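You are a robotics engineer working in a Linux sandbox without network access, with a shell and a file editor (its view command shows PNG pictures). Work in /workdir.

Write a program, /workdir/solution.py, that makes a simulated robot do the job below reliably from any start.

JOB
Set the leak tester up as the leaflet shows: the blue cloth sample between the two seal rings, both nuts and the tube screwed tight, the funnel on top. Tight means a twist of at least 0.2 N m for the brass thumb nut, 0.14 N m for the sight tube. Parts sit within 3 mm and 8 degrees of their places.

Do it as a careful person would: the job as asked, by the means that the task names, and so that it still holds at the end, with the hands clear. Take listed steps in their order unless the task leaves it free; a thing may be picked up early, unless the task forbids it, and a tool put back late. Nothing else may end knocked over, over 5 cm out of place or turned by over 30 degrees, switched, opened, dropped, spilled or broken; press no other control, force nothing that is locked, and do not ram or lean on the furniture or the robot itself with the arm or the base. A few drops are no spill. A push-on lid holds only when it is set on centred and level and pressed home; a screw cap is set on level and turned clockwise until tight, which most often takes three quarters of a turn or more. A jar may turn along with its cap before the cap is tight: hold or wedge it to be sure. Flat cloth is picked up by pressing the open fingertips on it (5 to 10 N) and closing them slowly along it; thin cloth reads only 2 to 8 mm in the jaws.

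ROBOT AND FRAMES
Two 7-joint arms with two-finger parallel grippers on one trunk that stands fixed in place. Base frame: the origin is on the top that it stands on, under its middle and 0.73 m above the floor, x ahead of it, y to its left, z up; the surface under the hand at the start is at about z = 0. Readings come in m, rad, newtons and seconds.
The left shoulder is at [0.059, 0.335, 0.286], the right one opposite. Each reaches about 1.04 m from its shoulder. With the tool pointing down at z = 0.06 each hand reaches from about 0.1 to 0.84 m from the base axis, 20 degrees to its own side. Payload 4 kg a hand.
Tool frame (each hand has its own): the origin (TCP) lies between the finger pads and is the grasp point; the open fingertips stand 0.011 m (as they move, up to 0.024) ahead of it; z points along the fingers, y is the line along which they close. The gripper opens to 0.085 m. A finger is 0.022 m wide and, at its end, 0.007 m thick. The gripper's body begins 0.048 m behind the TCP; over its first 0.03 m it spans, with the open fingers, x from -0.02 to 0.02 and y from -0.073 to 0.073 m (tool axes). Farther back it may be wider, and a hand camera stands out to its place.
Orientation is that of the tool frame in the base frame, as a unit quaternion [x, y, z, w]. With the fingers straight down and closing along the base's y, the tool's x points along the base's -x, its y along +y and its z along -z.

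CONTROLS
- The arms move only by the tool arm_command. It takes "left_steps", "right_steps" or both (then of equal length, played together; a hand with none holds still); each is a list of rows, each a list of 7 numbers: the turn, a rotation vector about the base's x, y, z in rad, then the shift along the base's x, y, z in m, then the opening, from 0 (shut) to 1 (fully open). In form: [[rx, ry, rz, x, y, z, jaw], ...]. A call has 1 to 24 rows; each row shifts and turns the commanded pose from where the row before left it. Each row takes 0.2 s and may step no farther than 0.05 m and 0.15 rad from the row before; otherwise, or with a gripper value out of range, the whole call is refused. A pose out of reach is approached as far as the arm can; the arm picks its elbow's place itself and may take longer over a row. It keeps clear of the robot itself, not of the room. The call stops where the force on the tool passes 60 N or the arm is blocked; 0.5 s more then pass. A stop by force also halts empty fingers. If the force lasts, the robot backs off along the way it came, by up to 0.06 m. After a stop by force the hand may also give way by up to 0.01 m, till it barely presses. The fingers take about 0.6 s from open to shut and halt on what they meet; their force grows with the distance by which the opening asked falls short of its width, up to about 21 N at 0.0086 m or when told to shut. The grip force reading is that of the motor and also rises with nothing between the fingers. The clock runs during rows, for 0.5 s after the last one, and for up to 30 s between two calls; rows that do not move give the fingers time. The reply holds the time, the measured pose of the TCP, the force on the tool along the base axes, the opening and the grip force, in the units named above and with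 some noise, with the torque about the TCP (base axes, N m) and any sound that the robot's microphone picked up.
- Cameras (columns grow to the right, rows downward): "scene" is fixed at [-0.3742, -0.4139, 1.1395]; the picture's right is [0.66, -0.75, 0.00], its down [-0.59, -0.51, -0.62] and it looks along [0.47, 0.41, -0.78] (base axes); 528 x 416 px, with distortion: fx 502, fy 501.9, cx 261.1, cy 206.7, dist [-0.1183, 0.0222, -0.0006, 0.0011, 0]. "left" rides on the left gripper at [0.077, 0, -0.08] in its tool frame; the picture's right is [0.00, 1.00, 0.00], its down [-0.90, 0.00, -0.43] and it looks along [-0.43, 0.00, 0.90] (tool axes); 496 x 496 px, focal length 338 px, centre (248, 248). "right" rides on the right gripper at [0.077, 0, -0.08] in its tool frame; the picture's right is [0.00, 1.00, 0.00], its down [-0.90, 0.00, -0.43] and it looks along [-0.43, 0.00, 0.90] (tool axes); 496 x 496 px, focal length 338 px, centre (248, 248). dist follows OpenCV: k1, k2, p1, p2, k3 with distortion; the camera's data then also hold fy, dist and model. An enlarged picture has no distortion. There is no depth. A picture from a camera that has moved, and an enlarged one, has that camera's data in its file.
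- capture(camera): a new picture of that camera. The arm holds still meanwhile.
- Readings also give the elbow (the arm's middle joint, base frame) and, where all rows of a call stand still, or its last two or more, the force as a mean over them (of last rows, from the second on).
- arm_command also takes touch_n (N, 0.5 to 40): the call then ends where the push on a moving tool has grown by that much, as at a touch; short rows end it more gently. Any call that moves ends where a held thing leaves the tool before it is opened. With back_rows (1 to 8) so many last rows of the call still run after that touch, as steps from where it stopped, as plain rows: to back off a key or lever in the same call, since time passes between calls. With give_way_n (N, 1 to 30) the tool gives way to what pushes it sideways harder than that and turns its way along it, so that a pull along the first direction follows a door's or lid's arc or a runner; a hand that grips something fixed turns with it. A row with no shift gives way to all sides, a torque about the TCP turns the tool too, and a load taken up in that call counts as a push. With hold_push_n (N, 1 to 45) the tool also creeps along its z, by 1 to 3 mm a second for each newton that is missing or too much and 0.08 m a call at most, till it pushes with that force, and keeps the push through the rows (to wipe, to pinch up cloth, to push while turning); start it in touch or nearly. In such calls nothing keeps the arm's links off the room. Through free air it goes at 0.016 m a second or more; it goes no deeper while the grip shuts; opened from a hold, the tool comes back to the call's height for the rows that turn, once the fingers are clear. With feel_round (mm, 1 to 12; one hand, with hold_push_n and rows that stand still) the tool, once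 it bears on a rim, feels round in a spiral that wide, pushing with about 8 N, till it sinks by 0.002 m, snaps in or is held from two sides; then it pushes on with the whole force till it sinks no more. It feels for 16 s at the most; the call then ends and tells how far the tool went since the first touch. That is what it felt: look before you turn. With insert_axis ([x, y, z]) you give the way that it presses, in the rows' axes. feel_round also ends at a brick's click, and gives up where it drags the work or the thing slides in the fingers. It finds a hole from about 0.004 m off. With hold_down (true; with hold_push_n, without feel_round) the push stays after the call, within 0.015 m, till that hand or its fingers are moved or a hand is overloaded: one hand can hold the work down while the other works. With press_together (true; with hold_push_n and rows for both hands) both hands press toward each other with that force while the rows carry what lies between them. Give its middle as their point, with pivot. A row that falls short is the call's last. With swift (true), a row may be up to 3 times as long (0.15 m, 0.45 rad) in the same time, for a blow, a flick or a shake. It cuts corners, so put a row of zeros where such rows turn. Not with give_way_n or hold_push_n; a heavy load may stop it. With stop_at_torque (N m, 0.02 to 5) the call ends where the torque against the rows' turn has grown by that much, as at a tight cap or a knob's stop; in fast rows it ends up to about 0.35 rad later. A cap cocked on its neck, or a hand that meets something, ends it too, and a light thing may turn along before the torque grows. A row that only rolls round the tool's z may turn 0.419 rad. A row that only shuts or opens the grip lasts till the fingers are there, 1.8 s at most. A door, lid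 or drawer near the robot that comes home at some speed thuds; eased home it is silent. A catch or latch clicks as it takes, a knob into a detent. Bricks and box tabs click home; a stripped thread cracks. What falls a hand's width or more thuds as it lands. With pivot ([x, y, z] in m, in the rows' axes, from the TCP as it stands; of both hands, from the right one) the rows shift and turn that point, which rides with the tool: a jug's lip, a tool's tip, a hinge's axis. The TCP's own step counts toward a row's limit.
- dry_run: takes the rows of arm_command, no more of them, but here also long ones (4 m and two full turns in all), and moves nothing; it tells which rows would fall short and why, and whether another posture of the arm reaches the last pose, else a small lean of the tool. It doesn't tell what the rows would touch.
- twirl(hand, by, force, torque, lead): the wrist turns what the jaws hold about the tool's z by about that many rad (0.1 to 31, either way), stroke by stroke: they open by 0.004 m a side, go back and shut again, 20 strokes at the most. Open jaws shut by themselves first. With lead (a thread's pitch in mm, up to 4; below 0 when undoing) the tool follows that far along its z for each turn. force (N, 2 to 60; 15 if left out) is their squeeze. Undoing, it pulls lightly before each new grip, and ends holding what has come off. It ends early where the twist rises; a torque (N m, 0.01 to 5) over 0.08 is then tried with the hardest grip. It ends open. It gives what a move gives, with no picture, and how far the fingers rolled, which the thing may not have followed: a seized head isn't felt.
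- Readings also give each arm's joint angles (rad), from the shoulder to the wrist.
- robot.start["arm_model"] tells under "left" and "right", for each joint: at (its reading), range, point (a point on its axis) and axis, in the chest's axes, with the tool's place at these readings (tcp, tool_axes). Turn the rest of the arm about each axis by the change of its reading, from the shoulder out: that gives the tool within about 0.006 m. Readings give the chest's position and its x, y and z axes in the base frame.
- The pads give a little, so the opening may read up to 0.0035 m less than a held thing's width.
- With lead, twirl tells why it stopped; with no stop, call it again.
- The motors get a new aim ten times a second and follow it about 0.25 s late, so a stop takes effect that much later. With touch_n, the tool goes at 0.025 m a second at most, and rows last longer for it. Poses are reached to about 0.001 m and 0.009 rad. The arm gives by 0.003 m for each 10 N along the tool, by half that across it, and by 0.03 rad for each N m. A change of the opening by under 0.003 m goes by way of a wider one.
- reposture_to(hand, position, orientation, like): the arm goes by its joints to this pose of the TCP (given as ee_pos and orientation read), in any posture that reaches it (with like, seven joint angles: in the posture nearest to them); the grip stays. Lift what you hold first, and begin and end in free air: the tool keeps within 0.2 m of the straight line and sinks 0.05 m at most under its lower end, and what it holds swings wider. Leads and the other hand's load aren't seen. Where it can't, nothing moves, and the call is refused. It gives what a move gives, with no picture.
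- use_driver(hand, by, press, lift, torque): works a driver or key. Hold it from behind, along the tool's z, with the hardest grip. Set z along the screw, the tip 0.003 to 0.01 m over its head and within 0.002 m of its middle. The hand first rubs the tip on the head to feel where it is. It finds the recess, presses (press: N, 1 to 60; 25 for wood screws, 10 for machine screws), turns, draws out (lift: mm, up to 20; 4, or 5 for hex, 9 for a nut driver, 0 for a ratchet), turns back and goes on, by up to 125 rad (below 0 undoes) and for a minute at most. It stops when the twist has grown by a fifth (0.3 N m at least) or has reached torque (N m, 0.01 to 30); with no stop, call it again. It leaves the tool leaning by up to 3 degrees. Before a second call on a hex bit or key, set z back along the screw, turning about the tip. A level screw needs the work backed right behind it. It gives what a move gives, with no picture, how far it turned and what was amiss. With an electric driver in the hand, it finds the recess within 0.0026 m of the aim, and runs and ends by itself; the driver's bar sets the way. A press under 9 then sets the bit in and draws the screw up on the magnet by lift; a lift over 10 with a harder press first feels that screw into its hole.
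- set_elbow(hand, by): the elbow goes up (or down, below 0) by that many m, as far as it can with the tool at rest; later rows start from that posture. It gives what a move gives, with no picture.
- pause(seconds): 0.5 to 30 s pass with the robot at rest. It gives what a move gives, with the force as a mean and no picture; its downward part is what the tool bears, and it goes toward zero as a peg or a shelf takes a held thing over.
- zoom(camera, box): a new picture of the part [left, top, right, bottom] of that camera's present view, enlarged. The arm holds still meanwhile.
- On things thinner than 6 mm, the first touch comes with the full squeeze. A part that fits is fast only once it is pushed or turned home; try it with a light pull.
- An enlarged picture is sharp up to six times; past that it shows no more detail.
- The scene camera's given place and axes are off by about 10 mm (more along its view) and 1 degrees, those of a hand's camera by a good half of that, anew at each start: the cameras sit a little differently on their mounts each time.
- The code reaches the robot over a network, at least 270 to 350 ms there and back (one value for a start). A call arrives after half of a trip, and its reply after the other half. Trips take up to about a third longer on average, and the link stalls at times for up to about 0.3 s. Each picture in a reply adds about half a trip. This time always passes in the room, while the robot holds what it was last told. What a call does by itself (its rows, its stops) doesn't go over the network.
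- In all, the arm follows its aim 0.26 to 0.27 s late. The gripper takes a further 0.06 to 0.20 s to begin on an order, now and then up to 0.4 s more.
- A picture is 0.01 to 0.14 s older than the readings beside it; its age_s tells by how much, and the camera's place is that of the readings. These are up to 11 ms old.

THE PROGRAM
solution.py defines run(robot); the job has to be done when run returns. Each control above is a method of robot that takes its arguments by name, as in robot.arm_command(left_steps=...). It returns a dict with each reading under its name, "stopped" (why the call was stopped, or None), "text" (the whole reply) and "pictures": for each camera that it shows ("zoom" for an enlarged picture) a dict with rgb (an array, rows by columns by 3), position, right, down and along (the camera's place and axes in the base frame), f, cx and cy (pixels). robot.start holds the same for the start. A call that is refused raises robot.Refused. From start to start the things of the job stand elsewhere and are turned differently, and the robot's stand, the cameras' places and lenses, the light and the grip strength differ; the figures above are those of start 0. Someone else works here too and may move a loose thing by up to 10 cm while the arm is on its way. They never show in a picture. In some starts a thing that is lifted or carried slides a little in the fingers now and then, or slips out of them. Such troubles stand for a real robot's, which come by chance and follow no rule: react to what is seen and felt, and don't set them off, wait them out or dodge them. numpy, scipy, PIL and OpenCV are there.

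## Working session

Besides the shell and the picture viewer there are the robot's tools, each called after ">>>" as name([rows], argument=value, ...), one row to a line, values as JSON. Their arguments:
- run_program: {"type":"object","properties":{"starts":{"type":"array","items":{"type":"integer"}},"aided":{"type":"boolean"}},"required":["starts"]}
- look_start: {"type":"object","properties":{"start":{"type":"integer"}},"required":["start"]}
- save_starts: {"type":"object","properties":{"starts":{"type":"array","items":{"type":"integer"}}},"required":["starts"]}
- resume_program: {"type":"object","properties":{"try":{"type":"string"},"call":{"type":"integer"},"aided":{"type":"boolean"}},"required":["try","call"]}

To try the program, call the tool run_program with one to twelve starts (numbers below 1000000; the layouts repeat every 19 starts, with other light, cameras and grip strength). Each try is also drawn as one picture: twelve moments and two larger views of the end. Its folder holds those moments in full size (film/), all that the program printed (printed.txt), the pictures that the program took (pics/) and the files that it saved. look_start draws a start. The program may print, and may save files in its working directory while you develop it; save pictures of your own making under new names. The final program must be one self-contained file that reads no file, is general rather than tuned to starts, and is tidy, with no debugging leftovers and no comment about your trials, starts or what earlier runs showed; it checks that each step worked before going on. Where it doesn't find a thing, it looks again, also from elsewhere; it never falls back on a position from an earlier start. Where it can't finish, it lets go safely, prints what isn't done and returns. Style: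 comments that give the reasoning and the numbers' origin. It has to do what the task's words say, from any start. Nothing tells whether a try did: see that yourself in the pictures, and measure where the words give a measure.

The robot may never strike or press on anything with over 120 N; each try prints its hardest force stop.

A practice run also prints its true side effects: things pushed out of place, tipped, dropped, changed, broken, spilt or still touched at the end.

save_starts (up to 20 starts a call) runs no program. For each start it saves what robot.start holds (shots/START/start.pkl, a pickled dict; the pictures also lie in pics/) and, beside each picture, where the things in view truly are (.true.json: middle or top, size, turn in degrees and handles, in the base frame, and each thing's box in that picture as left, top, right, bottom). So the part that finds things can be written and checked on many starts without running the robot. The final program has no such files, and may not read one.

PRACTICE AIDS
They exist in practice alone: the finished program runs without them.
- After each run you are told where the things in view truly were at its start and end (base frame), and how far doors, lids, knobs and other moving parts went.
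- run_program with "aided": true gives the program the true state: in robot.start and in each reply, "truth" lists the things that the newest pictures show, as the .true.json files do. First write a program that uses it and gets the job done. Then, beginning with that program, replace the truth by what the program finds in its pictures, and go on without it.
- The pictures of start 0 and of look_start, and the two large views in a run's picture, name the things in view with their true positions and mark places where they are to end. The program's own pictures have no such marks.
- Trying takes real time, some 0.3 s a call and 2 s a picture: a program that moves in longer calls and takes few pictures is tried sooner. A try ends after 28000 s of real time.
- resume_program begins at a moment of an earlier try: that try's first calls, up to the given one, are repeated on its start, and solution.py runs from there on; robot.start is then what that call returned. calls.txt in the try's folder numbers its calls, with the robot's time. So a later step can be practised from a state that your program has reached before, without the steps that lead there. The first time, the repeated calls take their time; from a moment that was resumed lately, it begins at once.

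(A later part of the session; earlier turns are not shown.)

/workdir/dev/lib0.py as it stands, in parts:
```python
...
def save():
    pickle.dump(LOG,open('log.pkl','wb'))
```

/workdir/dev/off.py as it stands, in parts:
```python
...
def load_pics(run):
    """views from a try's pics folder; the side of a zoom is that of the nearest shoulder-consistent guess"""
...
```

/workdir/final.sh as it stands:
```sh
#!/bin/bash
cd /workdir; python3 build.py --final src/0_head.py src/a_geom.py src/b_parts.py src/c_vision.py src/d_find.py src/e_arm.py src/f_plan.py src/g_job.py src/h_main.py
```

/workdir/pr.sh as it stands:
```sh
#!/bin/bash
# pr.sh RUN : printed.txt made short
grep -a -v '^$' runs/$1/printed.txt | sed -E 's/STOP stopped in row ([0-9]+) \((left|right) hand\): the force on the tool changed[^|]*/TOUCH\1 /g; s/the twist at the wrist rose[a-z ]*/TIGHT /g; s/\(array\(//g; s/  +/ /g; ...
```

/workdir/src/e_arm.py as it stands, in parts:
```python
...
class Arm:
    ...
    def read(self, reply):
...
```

```bash
cd /workdir && for s in 2 3 7 8 11 16; do echo "$s: $(./pr.sh 026_start$s | grep -a -o -E '(BACK|DRAG|STRANDED)[^|]*\|[^|]*' | cut -c1-90 | tr '\n' ';')"; done; ./pr.sh 026_start11 | tail -6 | cut -c1-500; ./pr.sh 026_start7 | sed -n 2,4p | cut -c1-900;  ./pr.sh 026_start2 | grep -a -A1 "SLIP seal" | sed -n 10,12p | cut -c1-1500; ./final.sh; cmp solution.py old/cand_026.py && echo same; cp -r src old/src_027
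```

```text
2: BACK 13 14 | hold [-0.8 -0. 0.3] 0.73 ;STRANDED 0.37 [-85., -49., 15.]), array([0.09, -0.1 , 0.99])) | unwind [0.1 -0.1 1. 2. 0.1;
3: 
7: 
8: BACK 11 10 | hold [-1.5 0. 0.5] 0.62 ;
11: BACK 24 20 | DRY (row 3: the arm would meet the robot's body; short by 0.027 m and 0.0 rad;
16: 
755 sight tube right relay cost 6.4 lean -0.8 | WARY 14 | WARY 5 | found [0.9 0.1 0.] z 15.0 [-0.99 0.13 0.] 0.48 | gap 29.4 [0.1 0.6 -0.1] [-0.1 -0.3 -0.5] | DRY (row 9: the arm would meet the other arm; short by 0.005 m and 0.087 rad| DRY (row 9: the arm would meet the other arm; short by 0.005 m and 0.105 rad| DRY (row 5: the arm would meet the robot's body; short by 0.023 m and 0.0 rad| DRY (row 5: the arm would meet the robot's body; short by 0.053 m and 0.0 rad| DRY (row 5: the arm would m
DRY (row 2: the arm would meet the robot's body; short by 0.028 m and 0.0 rad; another p | DRY (row 2: the arm would meet the robot's body; short by 0.028 m and 0.0 rad; another p | DRY (row 2: the arm would meet the robot's body; short by 0.028 m and 0.0 rad; another p | DRY (row 2: the arm would meet the robot's body; short by 0.029 m and 0.0 rad; another p | DRY (row 2: the arm would meet the robot's body; short by 0.029 m and 0.0 rad; another p | DRY (row 2: the arm would meet the robot's bo
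DRY (row 8: the arm would meet the other arm; short by 0.007 m and 0.192 rad| DRY (row 8: the arm would meet the other arm; short by 0.002 m and 0.087 rad| DRY (row 8: the arm would meet the other arm; short by 0.002 m and 0.07 rad| DRY (row 4: the arm would meet the robot's body; short by 0.022 m and 0.0 rad| DRY (row 4: the arm would meet the robot's body; short by 0.022 m and 0.0 rad| DRY (row 4: the arm would meet the robot's body; short by 0.052 m and 0.0 rad| sight tube: the right hand fin
DRY (row 7: the arm would meet the other arm; short by 0.003 m and 0.035 rad| DRY (row 6: the arm would meet the other arm; short by 0.004 m and 0.052 rad| DRY (row 6: the arm would meet the other arm; short by 0.006 m and 0.087 rad| hold [-0.3 -0.2 -0.3] 0.55 | press -1.1 [0.2 -0.9 3.] | 
863 sight tube right cost 0.0 lean 0.0 | found [-0.9 0.8 0.] z 0.0 [0. -0. 1.] 0.63 | gap 29.5 [0.2 0.4 0.] [-0.2 0.4 -0.1] | 
 fitted 0 186 SLIP; sight tube@([-1, -42, 30], 90); 283 right hand finds no way to [0.09 0.19 0.08]; 341 SLIP; sight tube@([25, 167, 15], 90); 484 SLIP; sight tube@([36, 105, 70], 0); 558 SLIP; sight tube@([35, 103, 70], 0); 636 SLIP; sight tube@([29, 73, 70], 0); 720 SLIP; sight tube@([26, 157, 15], 90); 815 right hand finds no way to [0.11 0.14 0.16]; 829 right hand finds no way to [0.32 0.43 0.16]; 835 right hand finds no way to [0.11 0.19 0.16]; enough
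125 funnel left cost 0.0 lean 0.0 | SHORT [94. 55. 13.] clock: 141.6
left_ee_pos: [0.2692, -0.1162, 0.1531]
left_orientation: [0.785, -0.619, -0.001, -0.002]
SLIP seal ring [-53. -39. 176.] | seal ring: SLIP
examined [0.233 0.056 0.012] [0.233 0.055 0.013] [0.07 -0.47 0.88] 0.59 | examined [0.216 -0.028 0.014] [0.216 -0.028 0.014] [-0.08 0.76 0.64] 0.0 | WARY 3 | WARY 16 | WARY 15 | WARY 15 | WARY 15 | examined [0.44 -0.525 0.105] [0.44 -0.525 0.105] [-0.03 -0.8 0.6] 0.0 | tester [0. -0.3] 0.002 0.63 | STRANDED 0.37 [-85., -49., 15.]), array([0.09, -0.1 , 0.99])) | unwind [0.1 -0.1 1. 2. 0.1 1.3 0.9] [-1.1 -0. -0.1 1.9 0. 1.3 1.] | unwind [-0.3 -0.2 -1. 2. -0.3 1.1 0.4] [0.7 -0.1 -0.2 2. -0. 1. 0.1] | WARY 10 | examined [0.623 0.333 0.053] [0.623 0.333 0.053] [-0.02 -0.85 0.52] 0.0 | examined [0.618 0.352 0.096] [0.618 0.352 0.096] [-0.1 -0.76 0.64] 0.0 | TRUE seal ring@([-87, -50, 15], 36) | 
--
same
```

>>> run_program(starts=[145,146,147,148,149,150,151,152,153,154,155,156])

```text
start 145: the program ran to its end; ended at 1685 s after 799 calls; force stops 0; side effects: none; picture: runs/027_start145/film.png
truly, at the start (base frame, m): tester base middle [0.242, 0.208, 0.049], turned -164.0 degrees; drip cup middle [0.483, 0.134, 0.013], turned -86.0 degrees; spacer post middle [0.346, 0.072, 0.02], turned -115.0 degrees; spacer post middle [0.422, 0.087, 0.02], turned 147.0 degrees; pinned plate middle [0.245, 0.393, 0.011], turned -169.0 degrees; seal ring middle [0.326, -0.072, 0.019], turned -128.0 degrees; seal ring middle [0.24, -0.183, 0.019], turned -128.0 degrees; sample hoop middle [0.283, -0.127, 0.019], turned -128.0 degrees; socket plate middle [0.498, 0.467, 0.011], turned -79.0 degrees; funnel middle [0.314, -0.208, 0.034], turned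 -128.0 degrees; brass thumb nut middle [0.429, 0.024, 0.007], turned -2.0 degrees; brass thumb nut middle [0.526, 0.217, 0.007], turned -91.0 degrees; sight tube middle [0.369, -0.137, 0.078], turned -128.0 degrees; parts board middle [0.312, -0.15, 0.014], turned -128.0 degrees; tester leaflet middle [0.621, -0.048, 0.133], turned -90.0 degrees
truly, at the end (base frame, m): tester base middle [0.243, 0.208, 0.049], turned -164.0 degrees; drip cup middle [0.243, 0.208, 0.028], turned -69.0 degrees; spacer post middle [0.3, 0.225, 0.035], turned -134.0 degrees; spacer post middle [0.185, 0.192, 0.035], turned 178.0 degrees; pinned plate middle [0.245, 0.393, 0.011], turned -169.0 degrees; seal ring middle [0.326, -0.072, 0.019], turned -128.0 degrees; seal ring middle [0.24, -0.183, 0.019], turned -128.0 degrees; sample hoop middle [0.283, -0.127, 0.019], turned -128.0 degrees; socket plate middle [0.498, 0.467, 0.011], turned -79.0 degrees; funnel middle [0.314, -0.208, 0.034], turned -128.0 degrees; brass thumb nut middle [0.429, 0.024, 0.007], turned -2.0 degrees; brass thumb nut middle [0.526, 0.217, 0.007], turned -91.0 degrees; sight tube middle [0.369, -0.137, 0.078], turned -128.0 degrees
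spacer post: the spacer post stops 3 mm above its place
spacer post: the spacer post stops 2 mm above its place
spacer post: the fingers are empty
spacer post: the spacer post had fallen onto the base
spacer post: the spacer post had fallen onto the base
The left hand has touched something at [0.14 0.65 0.3 ].
Stopped: the spacer post is nowhere to be seen
Not done: fit the spacer post, fit the pinned plate, fit the seal ring, fit the sample hoop, fit the seal ring, fit the socket plate, fit the thumb nut, fit the thumb nut, fit the sight tube, fit the funnel, tighten the thumb nut, tighten the thumb nut, tighten the sight tube

start 146: the program ran to its end; ended at 1827 s after 734 calls; force stops 0; side effects: none; picture: runs/027_start146/film.png
truly, at the start (base frame, m): tester base middle [0.297, 0.054, 0.049], turned 162.0 degrees; drip cup middle [0.188, 0.267, 0.013], turned 2.0 degrees; spacer post middle [0.283, 0.312, 0.02], turned -122.0 degrees; spacer post middle [0.365, 0.29, 0.02], turned -18.0 degrees; pinned plate middle [0.108, 0.46, 0.011], turned 3.0 degrees; seal ring middle [0.271, -0.133, 0.019], turned -73.0 degrees; seal ring middle [0.313, -0.266, 0.019], turned -73.0 degrees; sample hoop middle [0.292, -0.199, 0.019], turned -73.0 degrees; socket plate middle [0.373, 0.417, 0.011], turned -92.0 degrees; funnel middle [0.408, -0.284, 0.023], turned 46.0 degrees; brass thumb nut middle [0.409, 0.199, 0.007], turned -69.0 degrees; brass thumb nut middle [0.536, 0.38, 0.007], turned -18.0 degrees; sight tube middle [0.346, -0.088, 0.078], turned -138.0 degrees; tester leaflet middle [0.568, 0.127, 0.133], turned -89.0 degrees; parts board middle [0.327, -0.188, 0.014], turned -73.0 degrees
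truly, at the end (base frame, m): tester base middle [0.297, 0.054, 0.049], turned 162.0 degrees; pinned plate middle [0.296, 0.055, 0.066], turned 162.0 degrees; sample hoop middle [0.297, 0.056, 0.071], turned -29.0 degrees; socket plate middle [0.296, 0.054, 0.089], turned 162.0 degrees; funnel middle [0.294, 0.055, 0.234], turned 158.0 degrees; brass thumb nut middle [0.354, 0.036, 0.095], turned -56.0 degrees; brass thumb nut middle [0.24, 0.073, 0.094], turned 30.0 degrees; sight tube middle [0.296, 0.054, 0.158], turned -120.0 degrees
drip cup: the fingers are empty
thumb nut: the fingers are empty
The leak tester is set up.

start 147: the program ran to its end; ended at 1438 s after 514 calls; force stops 0; side effects: none; picture: runs/027_start147/film.png
truly, at the start (base frame, m): tester base middle [0.342, 0.017, 0.049], turned 78.0 degrees; drip cup middle [0.193, 0.199, 0.013], turned -132.0 degrees; spacer post middle [0.548, 0.354, 0.02], turned -56.0 degrees; spacer post middle [0.605, 0.304, 0.02], turned 20.0 degrees; pinned plate middle [0.221, 0.363, 0.011], turned 82.0 degrees; seal ring middle [0.391, -0.157, 0.019], turned -115.0 degrees; seal ring middle [0.332, -0.284, 0.019], turned -115.0 degrees; sample hoop middle [0.362, -0.22, 0.019], turned -115.0 degrees; socket plate middle [0.446, 0.405, 0.011], turned -79.0 degrees; funnel middle [0.41, -0.292, 0.034], turned -115.0 degrees; brass thumb nut middle [0.376, 0.183, 0.007], turned 63.0 degrees; brass thumb nut middle [0.467, 0.272, 0.007], turned -21.0 degrees; sight tube middle [0.453, -0.185, 0.078], turned -91.0 degrees; tester leaflet middle [0.621, 0.054, 0.133], turned -90.0 degrees; parts board middle [0.395, -0.236, 0.014], turned -115.0 degrees
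truly, at the end (base frame, m): tester base middle [0.34, 0.017, 0.049], turned 79.0 degrees; drip cup middle [0.341, 0.016, 0.028], turned -158.0 degrees; spacer post middle [0.33, -0.042, 0.035], turned -112.0 degrees; pinned plate middle [0.34, 0.018, 0.066], turned 80.0 degrees; sample hoop middle [0.34, 0.019, 0.071], turned -110.0 degrees; socket plate middle [0.341, 0.017, 0.089], turned -100.0 degrees; funnel middle [0.341, 0.016, 0.234], turned -65.0 degrees; brass thumb nut middle [0.329, -0.042, 0.095], turned 62.0 degrees; brass thumb nut middle [0.351, 0.076, 0.094], turned 147.0 degrees; sight tube middle [0.341, 0.017, 0.158], turned -80.0 degrees
The leak tester is set up.

start 148: the program ran to its end; ended at 1819 s after 719 calls; force stops 0; side effects: none; picture: runs/027_start148/film.png
truly, at the start (base frame, m): tester base middle [0.268, 0.145, 0.049], turned 81.0 degrees; drip cup middle [0.39, 0.464, 0.013], turned -157.0 degrees; spacer post middle [0.143, 0.436, 0.02], turned -17.0 degrees; spacer post middle [0.397, 0.068, 0.02], turned 119.0 degrees; pinned plate middle [0.31, 0.411, 0.011], turned 90.0 degrees; seal ring middle [0.206, -0.05, 0.019], turned -74.0 degrees; seal ring middle [0.244, -0.185, 0.019], turned -74.0 degrees; sample hoop middle [0.225, -0.118, 0.019], turned -74.0 degrees; socket plate middle [0.468, 0.514, 0.011], turned 96.0 degrees; funnel middle [0.34, -0.2, 0.023], turned -14.0 degrees; brass thumb nut middle [0.382, 0.358, 0.007], turned -77.0 degrees; brass thumb nut middle [0.435, 0.395, 0.007], turned -90.0 degrees; sight tube middle [0.286, 0.002, 0.078], turned -75.0 degrees; tester leaflet middle [0.565, 0.186, 0.133], turned -91.0 degrees; parts board middle [0.26, -0.108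, 0.014], turned -74.0 degrees
truly, at the end (base frame, m): tester base middle [0.267, 0.145, 0.049], turned 81.0 degrees; pinned plate middle [0.267, 0.145, 0.066], turned 81.0 degrees; sample hoop middle [0.266, 0.145, 0.071], turned -7.0 degrees; socket plate middle [0.267, 0.146, 0.089], turned -98.0 degrees; funnel middle [0.267, 0.146, 0.234], turned 152.0 degrees; brass thumb nut middle [0.258, 0.086, 0.095], turned -176.0 degrees; brass thumb nut middle [0.276, 0.204, 0.094], turned 27.0 degrees; sight tube middle [0.267, 0.146, 0.158], turned -92.0 degrees
spacer post: the fingers are empty
pinned plate: the fingers are empty
pinned plate: the fingers are empty
pinned plate: the fingers are empty
funnel: the fingers are empty
The leak tester is set up.

start 149: the program ran to its end; ended at 1498 s after 563 calls; force stops 0; side effects: none; picture: runs/027_start149/film.png
truly, at the start (base frame, m): tester base middle [0.267, 0.135, 0.049], turned 156.0 degrees; drip cup middle [0.3, -0.075, 0.013], turned -129.0 degrees; spacer post middle [0.535, 0.317, 0.02], turned 33.0 degrees; spacer post middle [0.309, 0.252, 0.02], turned -177.0 degrees; pinned plate middle [0.297, 0.405, 0.011], turned 92.0 degrees; seal ring middle [0.344, -0.162, 0.019], turned -87.0 degrees; seal ring middle [0.351, -0.302, 0.019], turned -87.0 degrees; sample hoop middle [0.348, -0.232, 0.019], turned -87.0 degrees; socket plate middle [0.418, 0.366, 0.011], turned -91.0 degrees; funnel middle [0.424, -0.274, 0.034], turned -87.0 degrees; brass thumb nut middle [0.424, 0.22, 0.007], turned -86.0 degrees; brass thumb nut middle [0.479, 0.291, 0.007], turned 178.0 degrees; sight tube middle [0.424, -0.131, 0.078], turned 148.0 degrees; tester leaflet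 middle [0.619, 0.03, 0.133], turned -90.0 degrees; parts board middle [0.384, -0.23, 0.014], turned -87.0 degrees
truly, at the end (base frame, m): tester base middle [0.267, 0.135, 0.049], turned 156.0 degrees; spacer post middle [0.213, 0.159, 0.035], turned -156.0 degrees; pinned plate middle [0.268, 0.134, 0.066], turned -24.0 degrees; sample hoop middle [0.268, 0.134, 0.071], turned 9.0 degrees; socket plate middle [0.267, 0.134, 0.089], turned 156.0 degrees; funnel middle [0.267, 0.135, 0.234], turned -36.0 degrees; brass thumb nut middle [0.322, 0.11, 0.095], turned 173.0 degrees; brass thumb nut middle [0.212, 0.159, 0.095], turned 113.0 degrees; sight tube middle [0.267, 0.134, 0.158], turned -169.0 degrees
The leak tester is set up.

start 150: the program ran to its end; ended at 1505 s after 587 calls; force stops 0; side effects: none; picture: runs/027_start150/film.png
truly, at the start (base frame, m): tester base middle [0.244, 0.035, 0.049], turned 90.0 degrees; drip cup middle [0.49, 0.418, 0.013], turned -149.0 degrees; pinned plate middle [0.33, 0.465, 0.011], turned 114.0 degrees; seal ring middle [0.312, -0.213, 0.019], turned -111.0 degrees; seal ring middle [0.261, -0.343, 0.019], turned -111.0 degrees; sample hoop middle [0.287, -0.278, 0.019], turned -111.0 degrees; socket plate middle [0.36, 0.224, 0.011], turned -169.0 degrees; funnel middle [0.339, -0.347, 0.034], turned -111.0 degrees; brass thumb nut middle [0.385, 0.086, 0.007], turned 36.0 degrees; brass thumb nut middle [0.454, 0.343, 0.007], turned 20.0 degrees; sight tube middle [0.372, -0.263, 0.078], turned -111.0 degrees; tester leaflet middle [0.621, 0.047, 0.133], turned -90.0 degrees; parts board middle [0.321, -0.291, 0.014], turned -111.0 degrees
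truly, at the end (base frame, m): tester base middle [0.244, 0.035, 0.049], turned 90.0 degrees; drip cup middle [0.243, 0.035, 0.028], turned 136.0 degrees; spacer post middle [0.244, -0.026, 0.035], turned 120.0 degrees; spacer post middle [0.244, 0.095, 0.035], turned -146.0 degrees; pinned plate middle [0.244, 0.034, 0.066], turned -91.0 degrees; sample hoop middle [0.245, 0.033, 0.071], turned -157.0 degrees; socket plate middle [0.243, 0.035, 0.089], turned 89.0 degrees; funnel middle [0.242, 0.035, 0.234], turned -51.0 degrees; brass thumb nut middle [0.245, 0.095, 0.095], turned -63.0 degrees; brass thumb nut middle [0.244, -0.025, 0.095], turned -50.0 degrees; sight tube middle [0.243, 0.035, 0.158], turned -135.0 degrees; parts board middle [0.32, -0.291, 0.014], turned -111.0 degrees
pinned plate: the fingers are empty
thumb nut: the fingers are empty
The leak tester is set up.

start 151: the program ran to its end; ended at 1368 s after 489 calls; force stops 0; side effects: none; picture: runs/027_start151/film.png
truly, at the start (base frame, m): tester base middle [0.28, 0.118, 0.049], turned -108.0 degrees; drip cup middle [0.439, 0.008, 0.013], turned -145.0 degrees; spacer post middle [0.334, 0.34, 0.02], turned 126.0 degrees; spacer post middle [0.432, 0.283, 0.02], turned 3.0 degrees; pinned plate middle [0.19, 0.333, 0.011], turned 100.0 degrees; seal ring middle [0.257, -0.058, 0.019], turned -101.0 degrees; seal ring middle [0.231, -0.196, 0.019], turned -101.0 degrees; sample hoop middle [0.244, -0.127, 0.019], turned -101.0 degrees; socket plate middle [0.439, 0.49, 0.011], turned -175.0 degrees; funnel middle [0.309, -0.185, 0.034], turned -101.0 degrees; brass thumb nut middle [0.433, 0.149, 0.007], turned 90.0 degrees; brass thumb nut middle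 [0.365, 0.256, 0.007], turned -83.0 degrees; sight tube middle [0.33, -0.062, 0.078], turned -121.0 degrees; parts board middle [0.28, -0.134, 0.014], turned -101.0 degrees; tester leaflet middle [0.617, 0.125, 0.133], turned -92.0 degrees
truly, at the end (base frame, m): tester base middle [0.28, 0.118, 0.049], turned -108.0 degrees; spacer post middle [0.261, 0.06, 0.035], turned -45.0 degrees; pinned plate middle [0.279, 0.117, 0.066], turned 72.0 degrees; sample hoop middle [0.28, 0.117, 0.071], turned -51.0 degrees; socket plate middle [0.28, 0.119, 0.089], turned 72.0 degrees; funnel middle [0.279, 0.118, 0.234], turned -89.0 degrees; brass thumb nut middle [0.261, 0.061, 0.095], turned 100.0 degrees; brass thumb nut middle [0.298, 0.175, 0.094], turned 54.0 degrees; sight tube middle [0.28, 0.119, 0.158], turned -146.0 degrees
The leak tester is set up.

start 152: the program ran to its end; ended at 1901 s after 649 calls; force stops 0; side effects: none; picture: runs/027_start152/film.png
truly, at the start (base frame, m): tester base middle [0.387, 0.124, 0.049], turned 94.0 degrees; drip cup middle [0.279, 0.314, 0.013], turned 17.0 degrees; spacer post middle [0.239, 0.094, 0.02], turned -11.0 degrees; spacer post middle [0.218, 0.225, 0.02], turned 91.0 degrees; pinned plate middle [0.139, 0.47, 0.011], turned -140.0 degrees; seal ring middle [0.249, -0.086, 0.019], turned -77.0 degrees; seal ring middle [0.279, -0.223, 0.019], turned -77.0 degrees; sample hoop middle [0.264, -0.155, 0.019], turned -77.0 degrees; socket plate middle [0.374, 0.485, 0.011], turned -25.0 degrees; funnel middle [0.346, -0.182, 0.034], turned -77.0 degrees; brass thumb nut middle [0.396, 0.327, 0.007], turned 36.0 degrees; brass thumb nut middle [0.358, 0.384, 0.007], turned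 -118.0 degrees; sight tube middle [0.326, -0.054, 0.078], turned -104.0 degrees; tester leaflet middle [0.564, 0.198, 0.133], turned -91.0 degrees; parts board middle [0.3, -0.147, 0.014], turned -77.0 degrees
truly, at the end (base frame, m): tester base middle [0.387, 0.124, 0.049], turned 94.0 degrees; pinned plate middle [0.386, 0.124, 0.066], turned -87.0 degrees; sample hoop middle [0.386, 0.124, 0.071], turned -13.0 degrees; socket plate middle [0.386, 0.124, 0.089], turned -86.0 degrees; funnel middle [0.387, 0.125, 0.234], turned -42.0 degrees; brass thumb nut middle [0.391, 0.064, 0.095], turned -42.0 degrees; brass thumb nut middle [0.383, 0.184, 0.095], turned 92.0 degrees; sight tube middle [0.386, 0.124, 0.158], turned -108.0 degrees
The leak tester is set up.

start 153: the program ran to its end; ended at 1412 s after 494 calls; force stops 0; side effects: none; picture: runs/027_start153/film.png
truly, at the start (base frame, m): tester base middle [0.172, 0.106, 0.049], turned 153.0 degrees; drip cup middle [0.373, -0.077, 0.013], turned 80.0 degrees; spacer post middle [0.445, -0.114, 0.02], turned 73.0 degrees; spacer post middle [0.363, 0.305, 0.02], turned 58.0 degrees; pinned plate middle [0.22, 0.317, 0.011], turned -39.0 degrees; seal ring middle [0.254, -0.19, 0.019], turned -110.0 degrees; seal ring middle [0.205, -0.321, 0.019], turned -110.0 degrees; sample hoop middle [0.23, -0.255, 0.019], turned -110.0 degrees; socket plate middle [0.579, 0.369, 0.011], turned -173.0 degrees; funnel middle [0.283, -0.323, 0.034], turned -110.0 degrees; brass thumb nut middle [0.435, 0.21, 0.007], turned -99.0 degrees; brass thumb nut middle [0.421, 0.15, 0.007], turned -110.0 degrees; sight tube middle [0.324, -0.189, 0.078], turned 138.0 degrees; parts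 board middle [0.264, -0.268, 0.014], turned -110.0 degrees; tester leaflet middle [0.611, 0.058, 0.133], turned -90.0 degrees
truly, at the end (base frame, m): tester base middle [0.172, 0.107, 0.049], turned 153.0 degrees; drip cup middle [0.172, 0.107, 0.028], turned 143.0 degrees; spacer post middle [0.225, 0.08, 0.035], turned 122.0 degrees; spacer post middle [0.118, 0.133, 0.035], turned 91.0 degrees; pinned plate middle [0.172, 0.107, 0.066], turned -27.0 degrees; seal ring middle [0.172, 0.107, 0.066], turned -92.0 degrees; sample hoop middle [0.172, 0.107, 0.071], turned -62.0 degrees; socket plate middle [0.172, 0.106, 0.089], turned 153.0 degrees; funnel middle [0.172, 0.106, 0.234], turned -92.0 degrees; brass thumb nut middle [0.225, 0.079, 0.095], turned 158.0 degrees; brass thumb nut middle [0.118, 0.134, 0.095], turned -145.0 degrees; sight tube middle [0.172, 0.106, 0.158], turned -169.0 degrees; parts board middle [0.264, -0.268, 0.014], turned -110.0 degrees
The leak tester is set up.

start 154: the program ran to its end; ended at 1631 s after 637 calls; force stops 0; side effects: none; picture: runs/027_start154/film.png
truly, at the start (base frame, m): tester base middle [0.258, 0.151, 0.049], turned 46.0 degrees; drip cup middle [0.425, 0.483, 0.013], turned 86.0 degrees; spacer post middle [0.41, 0.125, 0.02], turned -141.0 degrees; pinned plate middle [0.324, 0.361, 0.011], turned 90.0 degrees; seal ring middle [0.16, -0.059, 0.019], turned -60.0 degrees; seal ring middle [0.23, -0.18, 0.019], turned -60.0 degrees; sample hoop middle [0.195, -0.119, 0.019], turned -60.0 degrees; socket plate middle [0.553, 0.551, 0.011], turned -142.0 degrees; funnel middle [0.282, -0.122, 0.034], turned -60.0 degrees; brass thumb nut middle [0.42, 0.242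, 0.007], turned -9.0 degrees; brass thumb nut middle [0.428, 0.384, 0.007], turned -46.0 degrees; sight tube middle [0.215, -0.029, 0.078], turned 139.0 degrees; tester leaflet middle [0.569, 0.18, 0.133], turned -90.0 degrees; parts board middle [0.227, -0.101, 0.014], turned -60.0 degrees
truly, at the end (base frame, m): tester base middle [0.258, 0.151, 0.049], turned 46.0 degrees; drip cup middle [0.258, 0.151, 0.028], turned 72.0 degrees; spacer post middle [0.216, 0.108, 0.035], turned -169.0 degrees; pinned plate middle [0.258, 0.152, 0.066], turned 46.0 degrees; sample hoop middle [0.258, 0.151, 0.071], turned -58.0 degrees; socket plate middle [0.258, 0.152, 0.089], turned -134.0 degrees; funnel middle [0.259, 0.152, 0.234], turned -45.0 degrees; brass thumb nut middle [0.216, 0.108, 0.095], turned -115.0 degrees; brass thumb nut middle [0.299, 0.194, 0.095], turned 168.0 degrees; sight tube middle [0.258, 0.152, 0.158], turned 90.0 degrees
sight tube: the sight tube stops 6 mm above its place
sight tube: the sight tube stops -3 mm above its place
The leak tester is set up.

start 155: the program ran to its end; ended at 1587 s after 611 calls; force stops 0; side effects: none; picture: runs/027_start155/film.png
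truly, at the start (base frame, m): tester base middle [0.255, 0.097, 0.049], turned -82.0 degrees; drip cup middle [0.21, 0.278, 0.013], turned -85.0 degrees; spacer post middle [0.355, 0.254, 0.02], turned 114.0 degrees; pinned plate middle [0.106, 0.518, 0.011], turned 36.0 degrees; seal ring middle [0.178, -0.139, 0.019], turned -60.0 degrees; seal ring middle [0.247, -0.261, 0.019], turned -60.0 degrees; socket plate middle [0.433, 0.483, 0.011], turned 176.0 degrees; funnel middle [0.299, -0.202, 0.034], turned -60.0 degrees; brass thumb nut middle [0.347, 0.303, 0.007], turned -62.0 degrees; brass thumb nut middle [0.376, 0.358, 0.007], turned 83.0 degrees; sight tube middle [0.218, -0.084, 0.078], turned 169.0 degrees; tester leaflet middle [0.516, 0.042, 0.133], turned -87.0 degrees; parts board middle [0.244, -0.182, 0.014], turned -60.0 degrees
truly, at the end (base frame, m): tester base middle [0.256, 0.097, 0.049], turned -82.0 degrees; drip cup middle [0.256, 0.097, 0.028], turned -85.0 degrees; spacer post middle [0.264, 0.038, 0.035], turned 106.0 degrees; pinned plate middle [0.256, 0.097, 0.066], turned -82.0 degrees; sample hoop middle [0.256, 0.097, 0.071], turned -94.0 degrees; socket plate middle [0.255, 0.096, 0.089], turned 98.0 degrees; funnel middle [0.256, 0.095, 0.234], turned -52.0 degrees; brass thumb nut middle [0.247, 0.156, 0.095], turned -178.0 degrees; brass thumb nut middle [0.264, 0.037, 0.095], turned -48.0 degrees; sight tube middle [0.255, 0.096, 0.158], turned 158.0 degrees
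seal ring: the fingers are empty
socket plate: the fingers are empty
The leak tester is set up.

start 156: the program ran to its end; ended at 2468 s after 1086 calls; force stops 2, the hardest at 60 N; side effects: none; picture: runs/027_start156/film.png
truly, at the start (base frame, m): tester base middle [0.37, 0.226, 0.049], turned 98.0 degrees; drip cup middle [0.399, 0.037, 0.013], turned 137.0 degrees; spacer post middle [0.571, 0.474, 0.02], turned -133.0 degrees; spacer post middle [0.173, 0.269, 0.02], turned 99.0 degrees; pinned plate middle [0.158, 0.437, 0.011], turned 75.0 degrees; seal ring middle [0.332, -0.082, 0.019], turned -92.0 degrees; seal ring middle [0.328, -0.222, 0.019], turned -92.0 degrees; sample hoop middle [0.33, -0.152, 0.019], turned -92.0 degrees; socket plate middle [0.384, 0.482, 0.011], turned 62.0 degrees; funnel middle [0.444, -0.278, 0.019], turned -127.0 degrees; brass thumb nut middle [0.483, 0.166, 0.007], turned -75.0 degrees; brass thumb nut middle [0.479, 0.257, 0.007], turned -105.0 degrees; sight tube middle [0.405, -0.109, 0.078], turned -92.0 degrees; parts board middle [0.366, -0.153, 0.014], turned -92.0 degrees; tester leaflet middle [0.62, 0.14, 0.133], turned -92.0 degrees
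truly, at the end (base frame, m): tester base middle [0.268, 0.218, 0.049], turned 85.0 degrees; drip cup middle [0.268, 0.219, 0.028], turned 131.0 degrees; spacer post middle [0.274, 0.278, 0.035], turned 52.0 degrees; pinned plate middle [0.269, 0.218, 0.066], turned -95.0 degrees; seal ring middle [0.268, 0.219, 0.076], turned -37.0 degrees; sample hoop middle [0.269, 0.219, 0.071], turned -67.0 degrees; socket plate middle [0.268, 0.219, 0.089], turned -95.0 degrees; funnel middle [0.444, -0.278, 0.019], turned -127.0 degrees; brass thumb nut middle [0.274, 0.278, 0.095], turned -172.0 degrees; brass thumb nut middle [0.263, 0.159, 0.095], turned 167.0 degrees; sight tube middle [0.225, 0.274, 0.085], turned 166.0 degrees
socket plate: the fingers are empty
thumb nut: the fingers are empty
sight tube: the sight tube stops 3 mm above its place
sight tube: the sight tube stops 3 mm above its place
sight tube: the left hand finds no way to [0.25 0.15 0.17]
sight tube: the sight tube sits badly in the fingers
sight tube: the sight tube is not where it was
sight tube: the sight tube stops -6 mm above its place
sight tube: the left hand finds no way to [0.25 0.15 0.17]
sight tube: the sight tube sits badly in the fingers
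sight tube: the sight tube stops -5 mm above its place
sight tube: the sight tube stops -5 mm above its place
sight tube: the sight tube stops -10 mm above its place
sight tube: the sight tube stops -5 mm above its place
sight tube: the sight tube stops -9 mm above its place
sight tube: the sight tube stops -10 mm above its place
sight tube: the right hand finds no way to [0.25 0.15 0.18]
sight tube: the sight tube sits badly in the fingers
sight tube: the right hand finds no way to [0.22 0.22 0.18]
sight tube: the sight tube sits badly in the fingers
sight tube: the sight tube is not where it was
sight tube: the sight tube stops -10 mm above its place
sight tube: the sight tube stops -11 mm above its place
sight tube: the sight tube stops -9 mm above its place
Stopped: the sight tube has failed 22 times
Not done: fit the sight tube, fit the funnel, tighten the sight tube
```

```bash
cd /workdir; cp solution.py old/final_027.py; ls runs/027_start145/pics | grep png | sed -n 28,70p | tr '\n' ' '; echo; awk '$1>=125 && $1<=235 {printf "%s:%s:%s ", $1,$2,substr($4,1,3)}' runs/027_start145/calls.txt; echo; ls runs/027_start156/pics | grep -c png;  grep -n twirl runs/027_start156/calls.txt | tail -3
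```

```text
146_zoom.png 150_zoom.png 163_zoom.png 182_zoom.png 185_zoom.png 188_zoom.png 206_zoom.png 222_zoom.png 233_zoom.png 242_zoom.png 245_zoom.png 262_zoom.png 275_right.png 279_right.png 282_right.png 283_zoom.png 286_right.png 287_zoom.png 290_right.png 291_zoom.png 295_right.png 296_zoom.png 299_right.png 300_zoom.png 303_right.png 304_zoom.png 307_right.png 310_right.png 316_left.png 319_left.png 322_left.png 325_left.png 328_left.png 332_left.png 335_left.png 342_right.png 345_right.png 350_right.png 355_right.png 356_zoom.png 359_right.png 360_zoom.png 363_right.png 
125:240.7:arm 126:241.9:arm 127:243.6:arm 128:245.2:arm 129:247.1:arm 130:247.5:dry 131:251.1:arm 132:251.5:zoo 133:253.6:arm 134:254.8:arm 135:256.3:arm 136:257.6:arm 137:258.8:arm 138:260.1:arm 139:261.3:arm 140:262.6:arm 141:263.8:arm 142:265.1:arm 143:266.4:arm 144:272.0:arm 145:279.8:arm 146:281.5:arm 147:283.6:arm 148:286.4:arm 149:286.8:zoo 150:287.4:dry 151:290.2:arm 152:290.6:zoo 153:291.1:dry 154:293.6:arm 155:293.9:zoo 156:295.4:arm 157:298.5:arm 158:299.8:arm 159:301.0:arm 160:302.3:arm 161:303.5:arm 162:304.8:arm 163:306.1:arm 164:307.3:arm 165:308.6:arm 166:310.2:arm 167:311.7:arm 168:313.6:arm 169:314.0:dry 170:317.2:arm 171:317.6:zoo 172:319.8:arm 173:321.2:arm 174:322.5:arm 175:328.1:arm 176:333.8:arm 177:339.4:arm 178:342.4:arm 179:344.5:arm 180:352.6:arm 181:354.4:arm 182:357.3:arm 183:357.7:dry 184:360.6:arm 185:360.9:zoo 186:363.0:arm 187:364.5:arm 188:365.8:arm 189:371.4:arm 190:377.7:arm 191:379.6:arm 192:382.4:arm 193:383.0:dry 194:386.3:arm 195:386.6:zoo 196:390.2:arm 197:391.5:arm 198:394.2:arm 199:395.6:arm 200:397.6:arm 201:398.1:dry 202:400.5:arm 203:400.8:zoo 204:401.4:dry 205:403.8:arm 206:404.1:zoo 207:405.6:arm 208:408.8:arm 209:410.0:arm 210:411.3:arm 211:412.6:arm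 212:413.8:arm 213:415.1:arm 214:416.3:arm 215:417.5:arm 216:418.8:arm 217:420.4:arm 218:421.9:arm 219:423.8:arm 220:424.1:dry 221:427.2:arm 222:427.5:zoo 223:429.8:arm 224:431.0:arm 225:432.3:arm 226:433.6:arm 227:434.9:arm 228:440.5:arm 229:447.0:arm 230:448.5:arm 231:451.0:arm 232:451.3:dry 233:455.9:arm 234:456.2:cap 235:456.7:dry 
185
502:502 1325.2 s twirl
516:516 1377.0 s twirl
530:530 1409.6 s twirl
```

View /workdir/runs/027_start156/film.png

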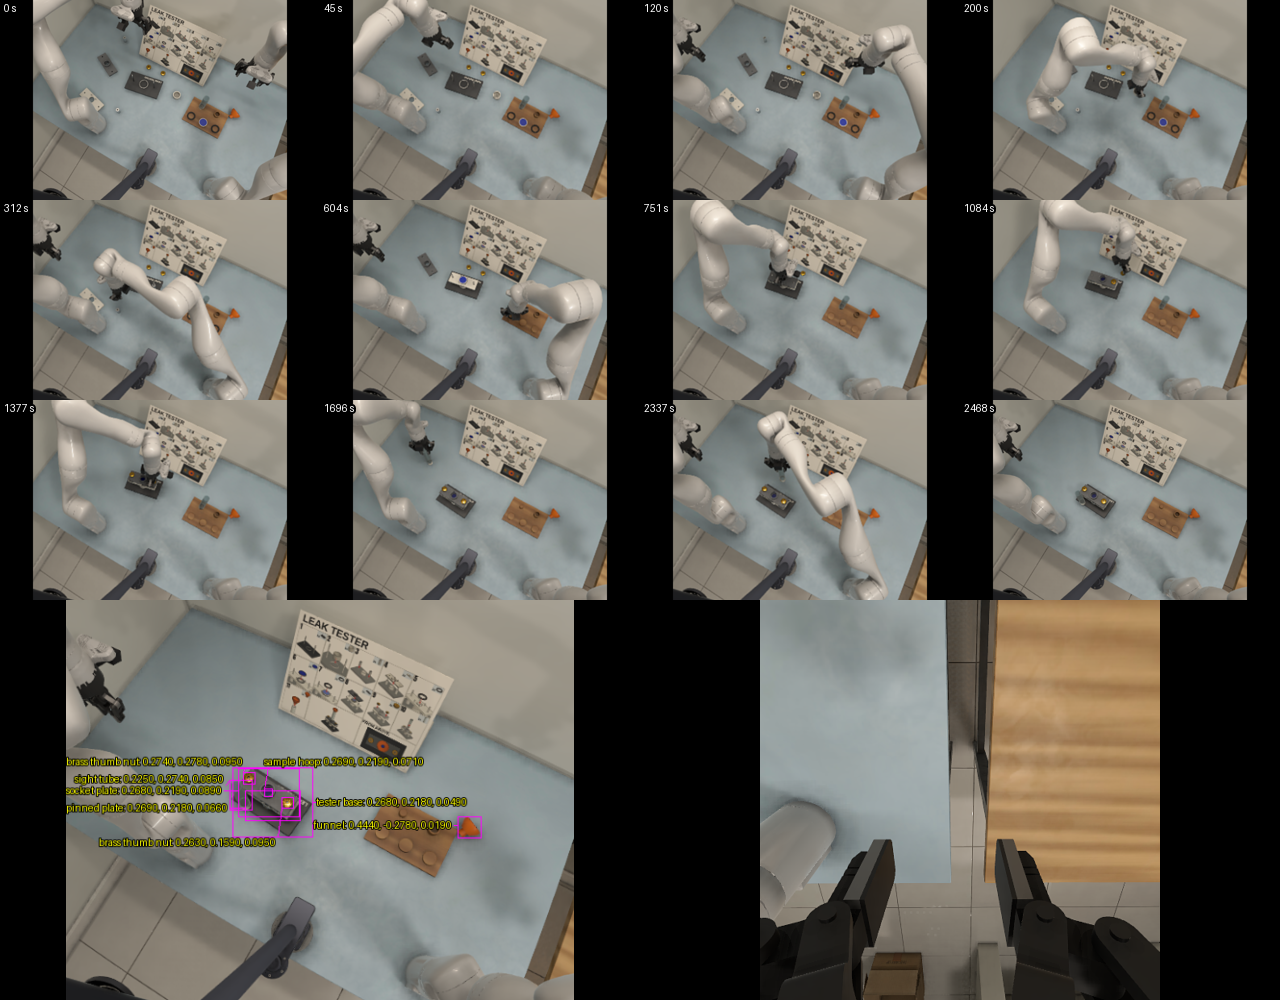

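```bash
cd /workdir && cat > dev/q17.py <<'E'
exec(open('/workdir/dev/ld.py').read())
def listing(run,t0,t1):
    V=load_pics('runs/'+run)[2:]
    C=[l.split() for l in open(f'runs/{run}/calls.txt') if l.split()[-1] in('zoom','capture')]
    assert len(V)==len(C),(len(V),len(C))
    out=[]
    for v,c in zip(V,C):
        v.t=float(c[1])
        if t0<v.t<t1: print(v.name,c[0],c[1],(v.tool.p*1e3).round(1),'yaw %.2f'%v.tool.yaw);out.append(v)
    return out
if __name__=='__main__':
    a=listing('027_start156',1409,1760);save([cv2.resize(v.rgb,None,fx=.75,fy=.75,interpolation=cv2.INTER_AREA) for v in a[:15]],'a156',5)
    a=listing('027_start145',280,520);save([cv2.resize(v.rgb,None,fx=.75,fy=.75,interpolation=cv2.INTER_AREA) for v in a[:15]],'a145',5)
E
OMP_NUM_THREADS=1 python3 dev/q17.py; awk '$1>=531 && $1<=640 {printf "%s:%s:%s ", $1,$2,substr($4,1,3)}' runs/027_start156/calls.txt; cat runs/027_start156/pics/$(ls runs/027_start156/pics | grep json | tail -1)
```

```text
445_zoom 533 1413.9 [513.4 317.  102.1] yaw -0.53
448_zoom 536 1419.2 [479.2 255.9  83.9] yaw -0.53
456_zoom 539 1422.6 [379.5 166.4 145.5] yaw -0.64
478_zoom 554 1448.0 [378.5 166.6 171.8] yaw -2.53
481_zoom 574 1487.0 [462.1 223.7 101.1] yaw -2.75
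484_zoom 577 1491.8 [487.7 159.7  83.5] yaw -2.75
503_left 580 1497.7 [522.6 188.1 279.2] yaw 0.52
506_left 604 1549.8 [496.7 121.1 279.6] yaw -1.27
510_left 608 1557.1 [500.5 184.7 210.6] yaw 0.83
511_zoom 616 1572.6 [500.5 184.6 210.6] yaw 0.83
514_left 619 1576.0 [506.8 156.8 211.2] yaw -0.38
515_zoom 624 1583.6 [506.8 156.8 211.1] yaw -0.38
518_left 627 1589.6 [483.4 142.  210.2] yaw -1.57
519_zoom 630 1599.5 [483.4 142.  210.3] yaw -1.57
522_left 631 1600.0 [397.6 181.8 298.4] yaw 0.72
523_zoom 634 1604.7 [397.6 181.8 298.4] yaw 0.72
526_left 635 1605.2 [401.5 154.3 298.1] yaw -0.48
527_zoom 638 1610.3 [401.5 154.4 298. ] yaw -0.48
530_left 639 1610.9 [377.  140.8 298.9] yaw -1.68
531_zoom 643 1634.8 [377.  140.7 299. ] yaw -1.68
534_zoom 646 1638.3 [441.3 110.2 103. ] yaw -0.67
538_zoom 661 1664.1 [483.8 166.4  83.3] yaw -0.67
546_zoom 670 1683.4 [361.1 285.5 145. ] yaw -0.65
566_zoom 673 1686.8 [360.1 284.3 171.6] yaw -0.93
569_zoom 683 1705.0 [414.7 227.9 190.4] yaw -0.52
572_zoom 686 1711.3 [379.8 164.8 171.7] yaw -0.51
581_zoom 689 1717.2 [378.2 165.9 171.2] yaw -1.31
584_zoom 708 1747.2 [316.2 232.9 191.8] yaw -0.73
587_zoom 712 1755.1 [361.3 285.5 169.9] yaw -0.73
182_zoom 149 286.8 [183.6 193.6 160.6] yaw 1.33
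185_zoom 152 290.6 [285.8 104.9 122.6] yaw 1.05
188_zoom 155 293.9 [346.   70.1  99.7] yaw 1.05
206_zoom 171 317.6 [299.2 223.6 167.2] yaw 1.06
222_zoom 185 360.9 [300.1 223.4 164.4] yaw 1.59
233_zoom 195 386.6 [322.   99.6  87.4] yaw 1.05
242_zoom 203 400.8 [265.2 136.5 120.9] yaw 1.02
245_zoom 206 404.1 [327.1 101.2  99.4] yaw 1.02
262_zoom 222 427.5 [300.1 224.4 164.9] yaw 0.55
275_right 234 456.2 [278.7 264.8 280.8] yaw 2.06
279_right 237 461.9 [343.7 239.2 281.1] yaw 0.27
282_right 240 470.8 [226.5 270.9 222.5] yaw 2.46
283_zoom 241 471.3 [226.6 270.9 222.5] yaw 2.46
286_right 244 475.8 [250.7 281.4 222.3] yaw 1.27
287_zoom 245 476.3 [250.7 281.4 222.2] yaw 1.27
290_right 248 481.1 [269.  260.2 222.3] yaw 0.06
291_zoom 249 481.6 [269.  260.2 222.3] yaw 0.06
295_right 252 491.0 [324.4  -2.3 231.4] yaw 2.04
296_zoom 253 491.5 [324.4  -2.3 231.5] yaw 2.04
299_right 256 496.3 [351.9  -2.8 230.8] yaw 0.84
300_zoom 257 496.8 [351.9  -2.8 230.8] yaw 0.84
303_right 260 501.7 [359.4 -30.2 230. ] yaw -0.36
304_zoom 261 502.3 [359.4 -30.2 230.1] yaw -0.36
307_right 264 510.9 [291.8 -92.4 309.9] yaw 0.80
310_right 267 515.0 [ 388.7 -299.4  309.3] yaw 0.09
531:1411.5:arm 532:1413.6:arm 533:1413.9:zoo 534:1414.5:dry 535:1418.8:arm 536:1419.2:zoo 537:1419.8:dry 538:1422.3:arm 539:1422.6:zoo 540:1426.2:arm 541:1427.5:arm 542:1428.8:arm 543:1430.1:arm 544:1431.4:arm 545:1432.7:arm 546:1434.0:arm 547:1435.3:arm 548:1436.6:arm 549:1438.3:arm 550:1439.9:arm 551:1441.8:arm 552:1442.3:dry 553:1447.6:arm 554:1448.0:zoo 555:1450.7:arm 556:1452.2:arm 557:1453.5:arm 558:1454.8:arm 559:1456.1:arm 560:1457.4:arm 561:1458.7:arm 562:1460.0:arm 563:1461.2:arm 564:1464.3:arm 565:1466.8:arm 566:1468.6:arm 567:1475.3:arm 568:1477.2:arm 569:1479.6:arm 570:1481.5:arm 571:1483.3:arm 572:1483.7:dry 573:1486.6:arm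 574:1487.0:zoo 575:1488.8:dry 576:1491.3:arm 577:1491.8:cap 578:1492.4:dry 579:1497.3:arm 580:1497.7:cap 581:1499.2:dry 582:1503.7:arm 583:1505.0:arm 584:1506.5:arm 585:1507.7:arm 586:1509.0:arm 587:1510.4:arm 588:1511.6:arm 589:1513.0:arm 590:1514.3:arm 591:1517.4:arm 592:1519.8:arm 593:1521.7:arm 594:1529.3:arm 595:1531.2:arm 596:1533.6:arm 597:1535.5:arm 598:1538.1:arm 599:1538.8:dry 600:1542.6:arm 601:1545.2:arm 602:1545.7:dry 603:1549.4:arm 604:1549.8:zoo 605:1552.6:arm 606:1553.2:dry 607:1556.8:arm 608:1557.1:zoo 609:1561.0:arm 610:1563.8:arm 611:1565.5:arm 612:1567.2:arm 613:1569.3:arm 614:1569.7:dry 615:1572.2:arm 616:1572.6:zoo 617:1573.1:dry 618:1575.6:arm 619:1576.0:zoo 620:1577.8:arm 621:1579.5:arm 622:1579.9:dry 623:1583.2:arm 624:1583.6:cap 625:1584.1:dry 626:1589.2:arm 627:1589.6:cap 628:1593.8:dry 629:1599.1:arm 630:1599.5:cap 631:1600.0:zoo 632:1600.6:dry 633:1604.2:arm 634:1604.7:cap 635:1605.2:zoo 636:1605.8:dry 637:1609.9:arm 638:1610.3:cap 639:1610.9:zoo 640:1628.0:dry {"position": [0.4252, 0.2558, 0.3472], "right": [0.462, -0.8868, 0.0022], "down": [-0.8407, -0.4372, 0.3197], "along": [-0.2826, -0.1495, -0.9475], "f": 678.2, "cx": 268.1, "cy": 289.2, "age_s": 0.025}
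```

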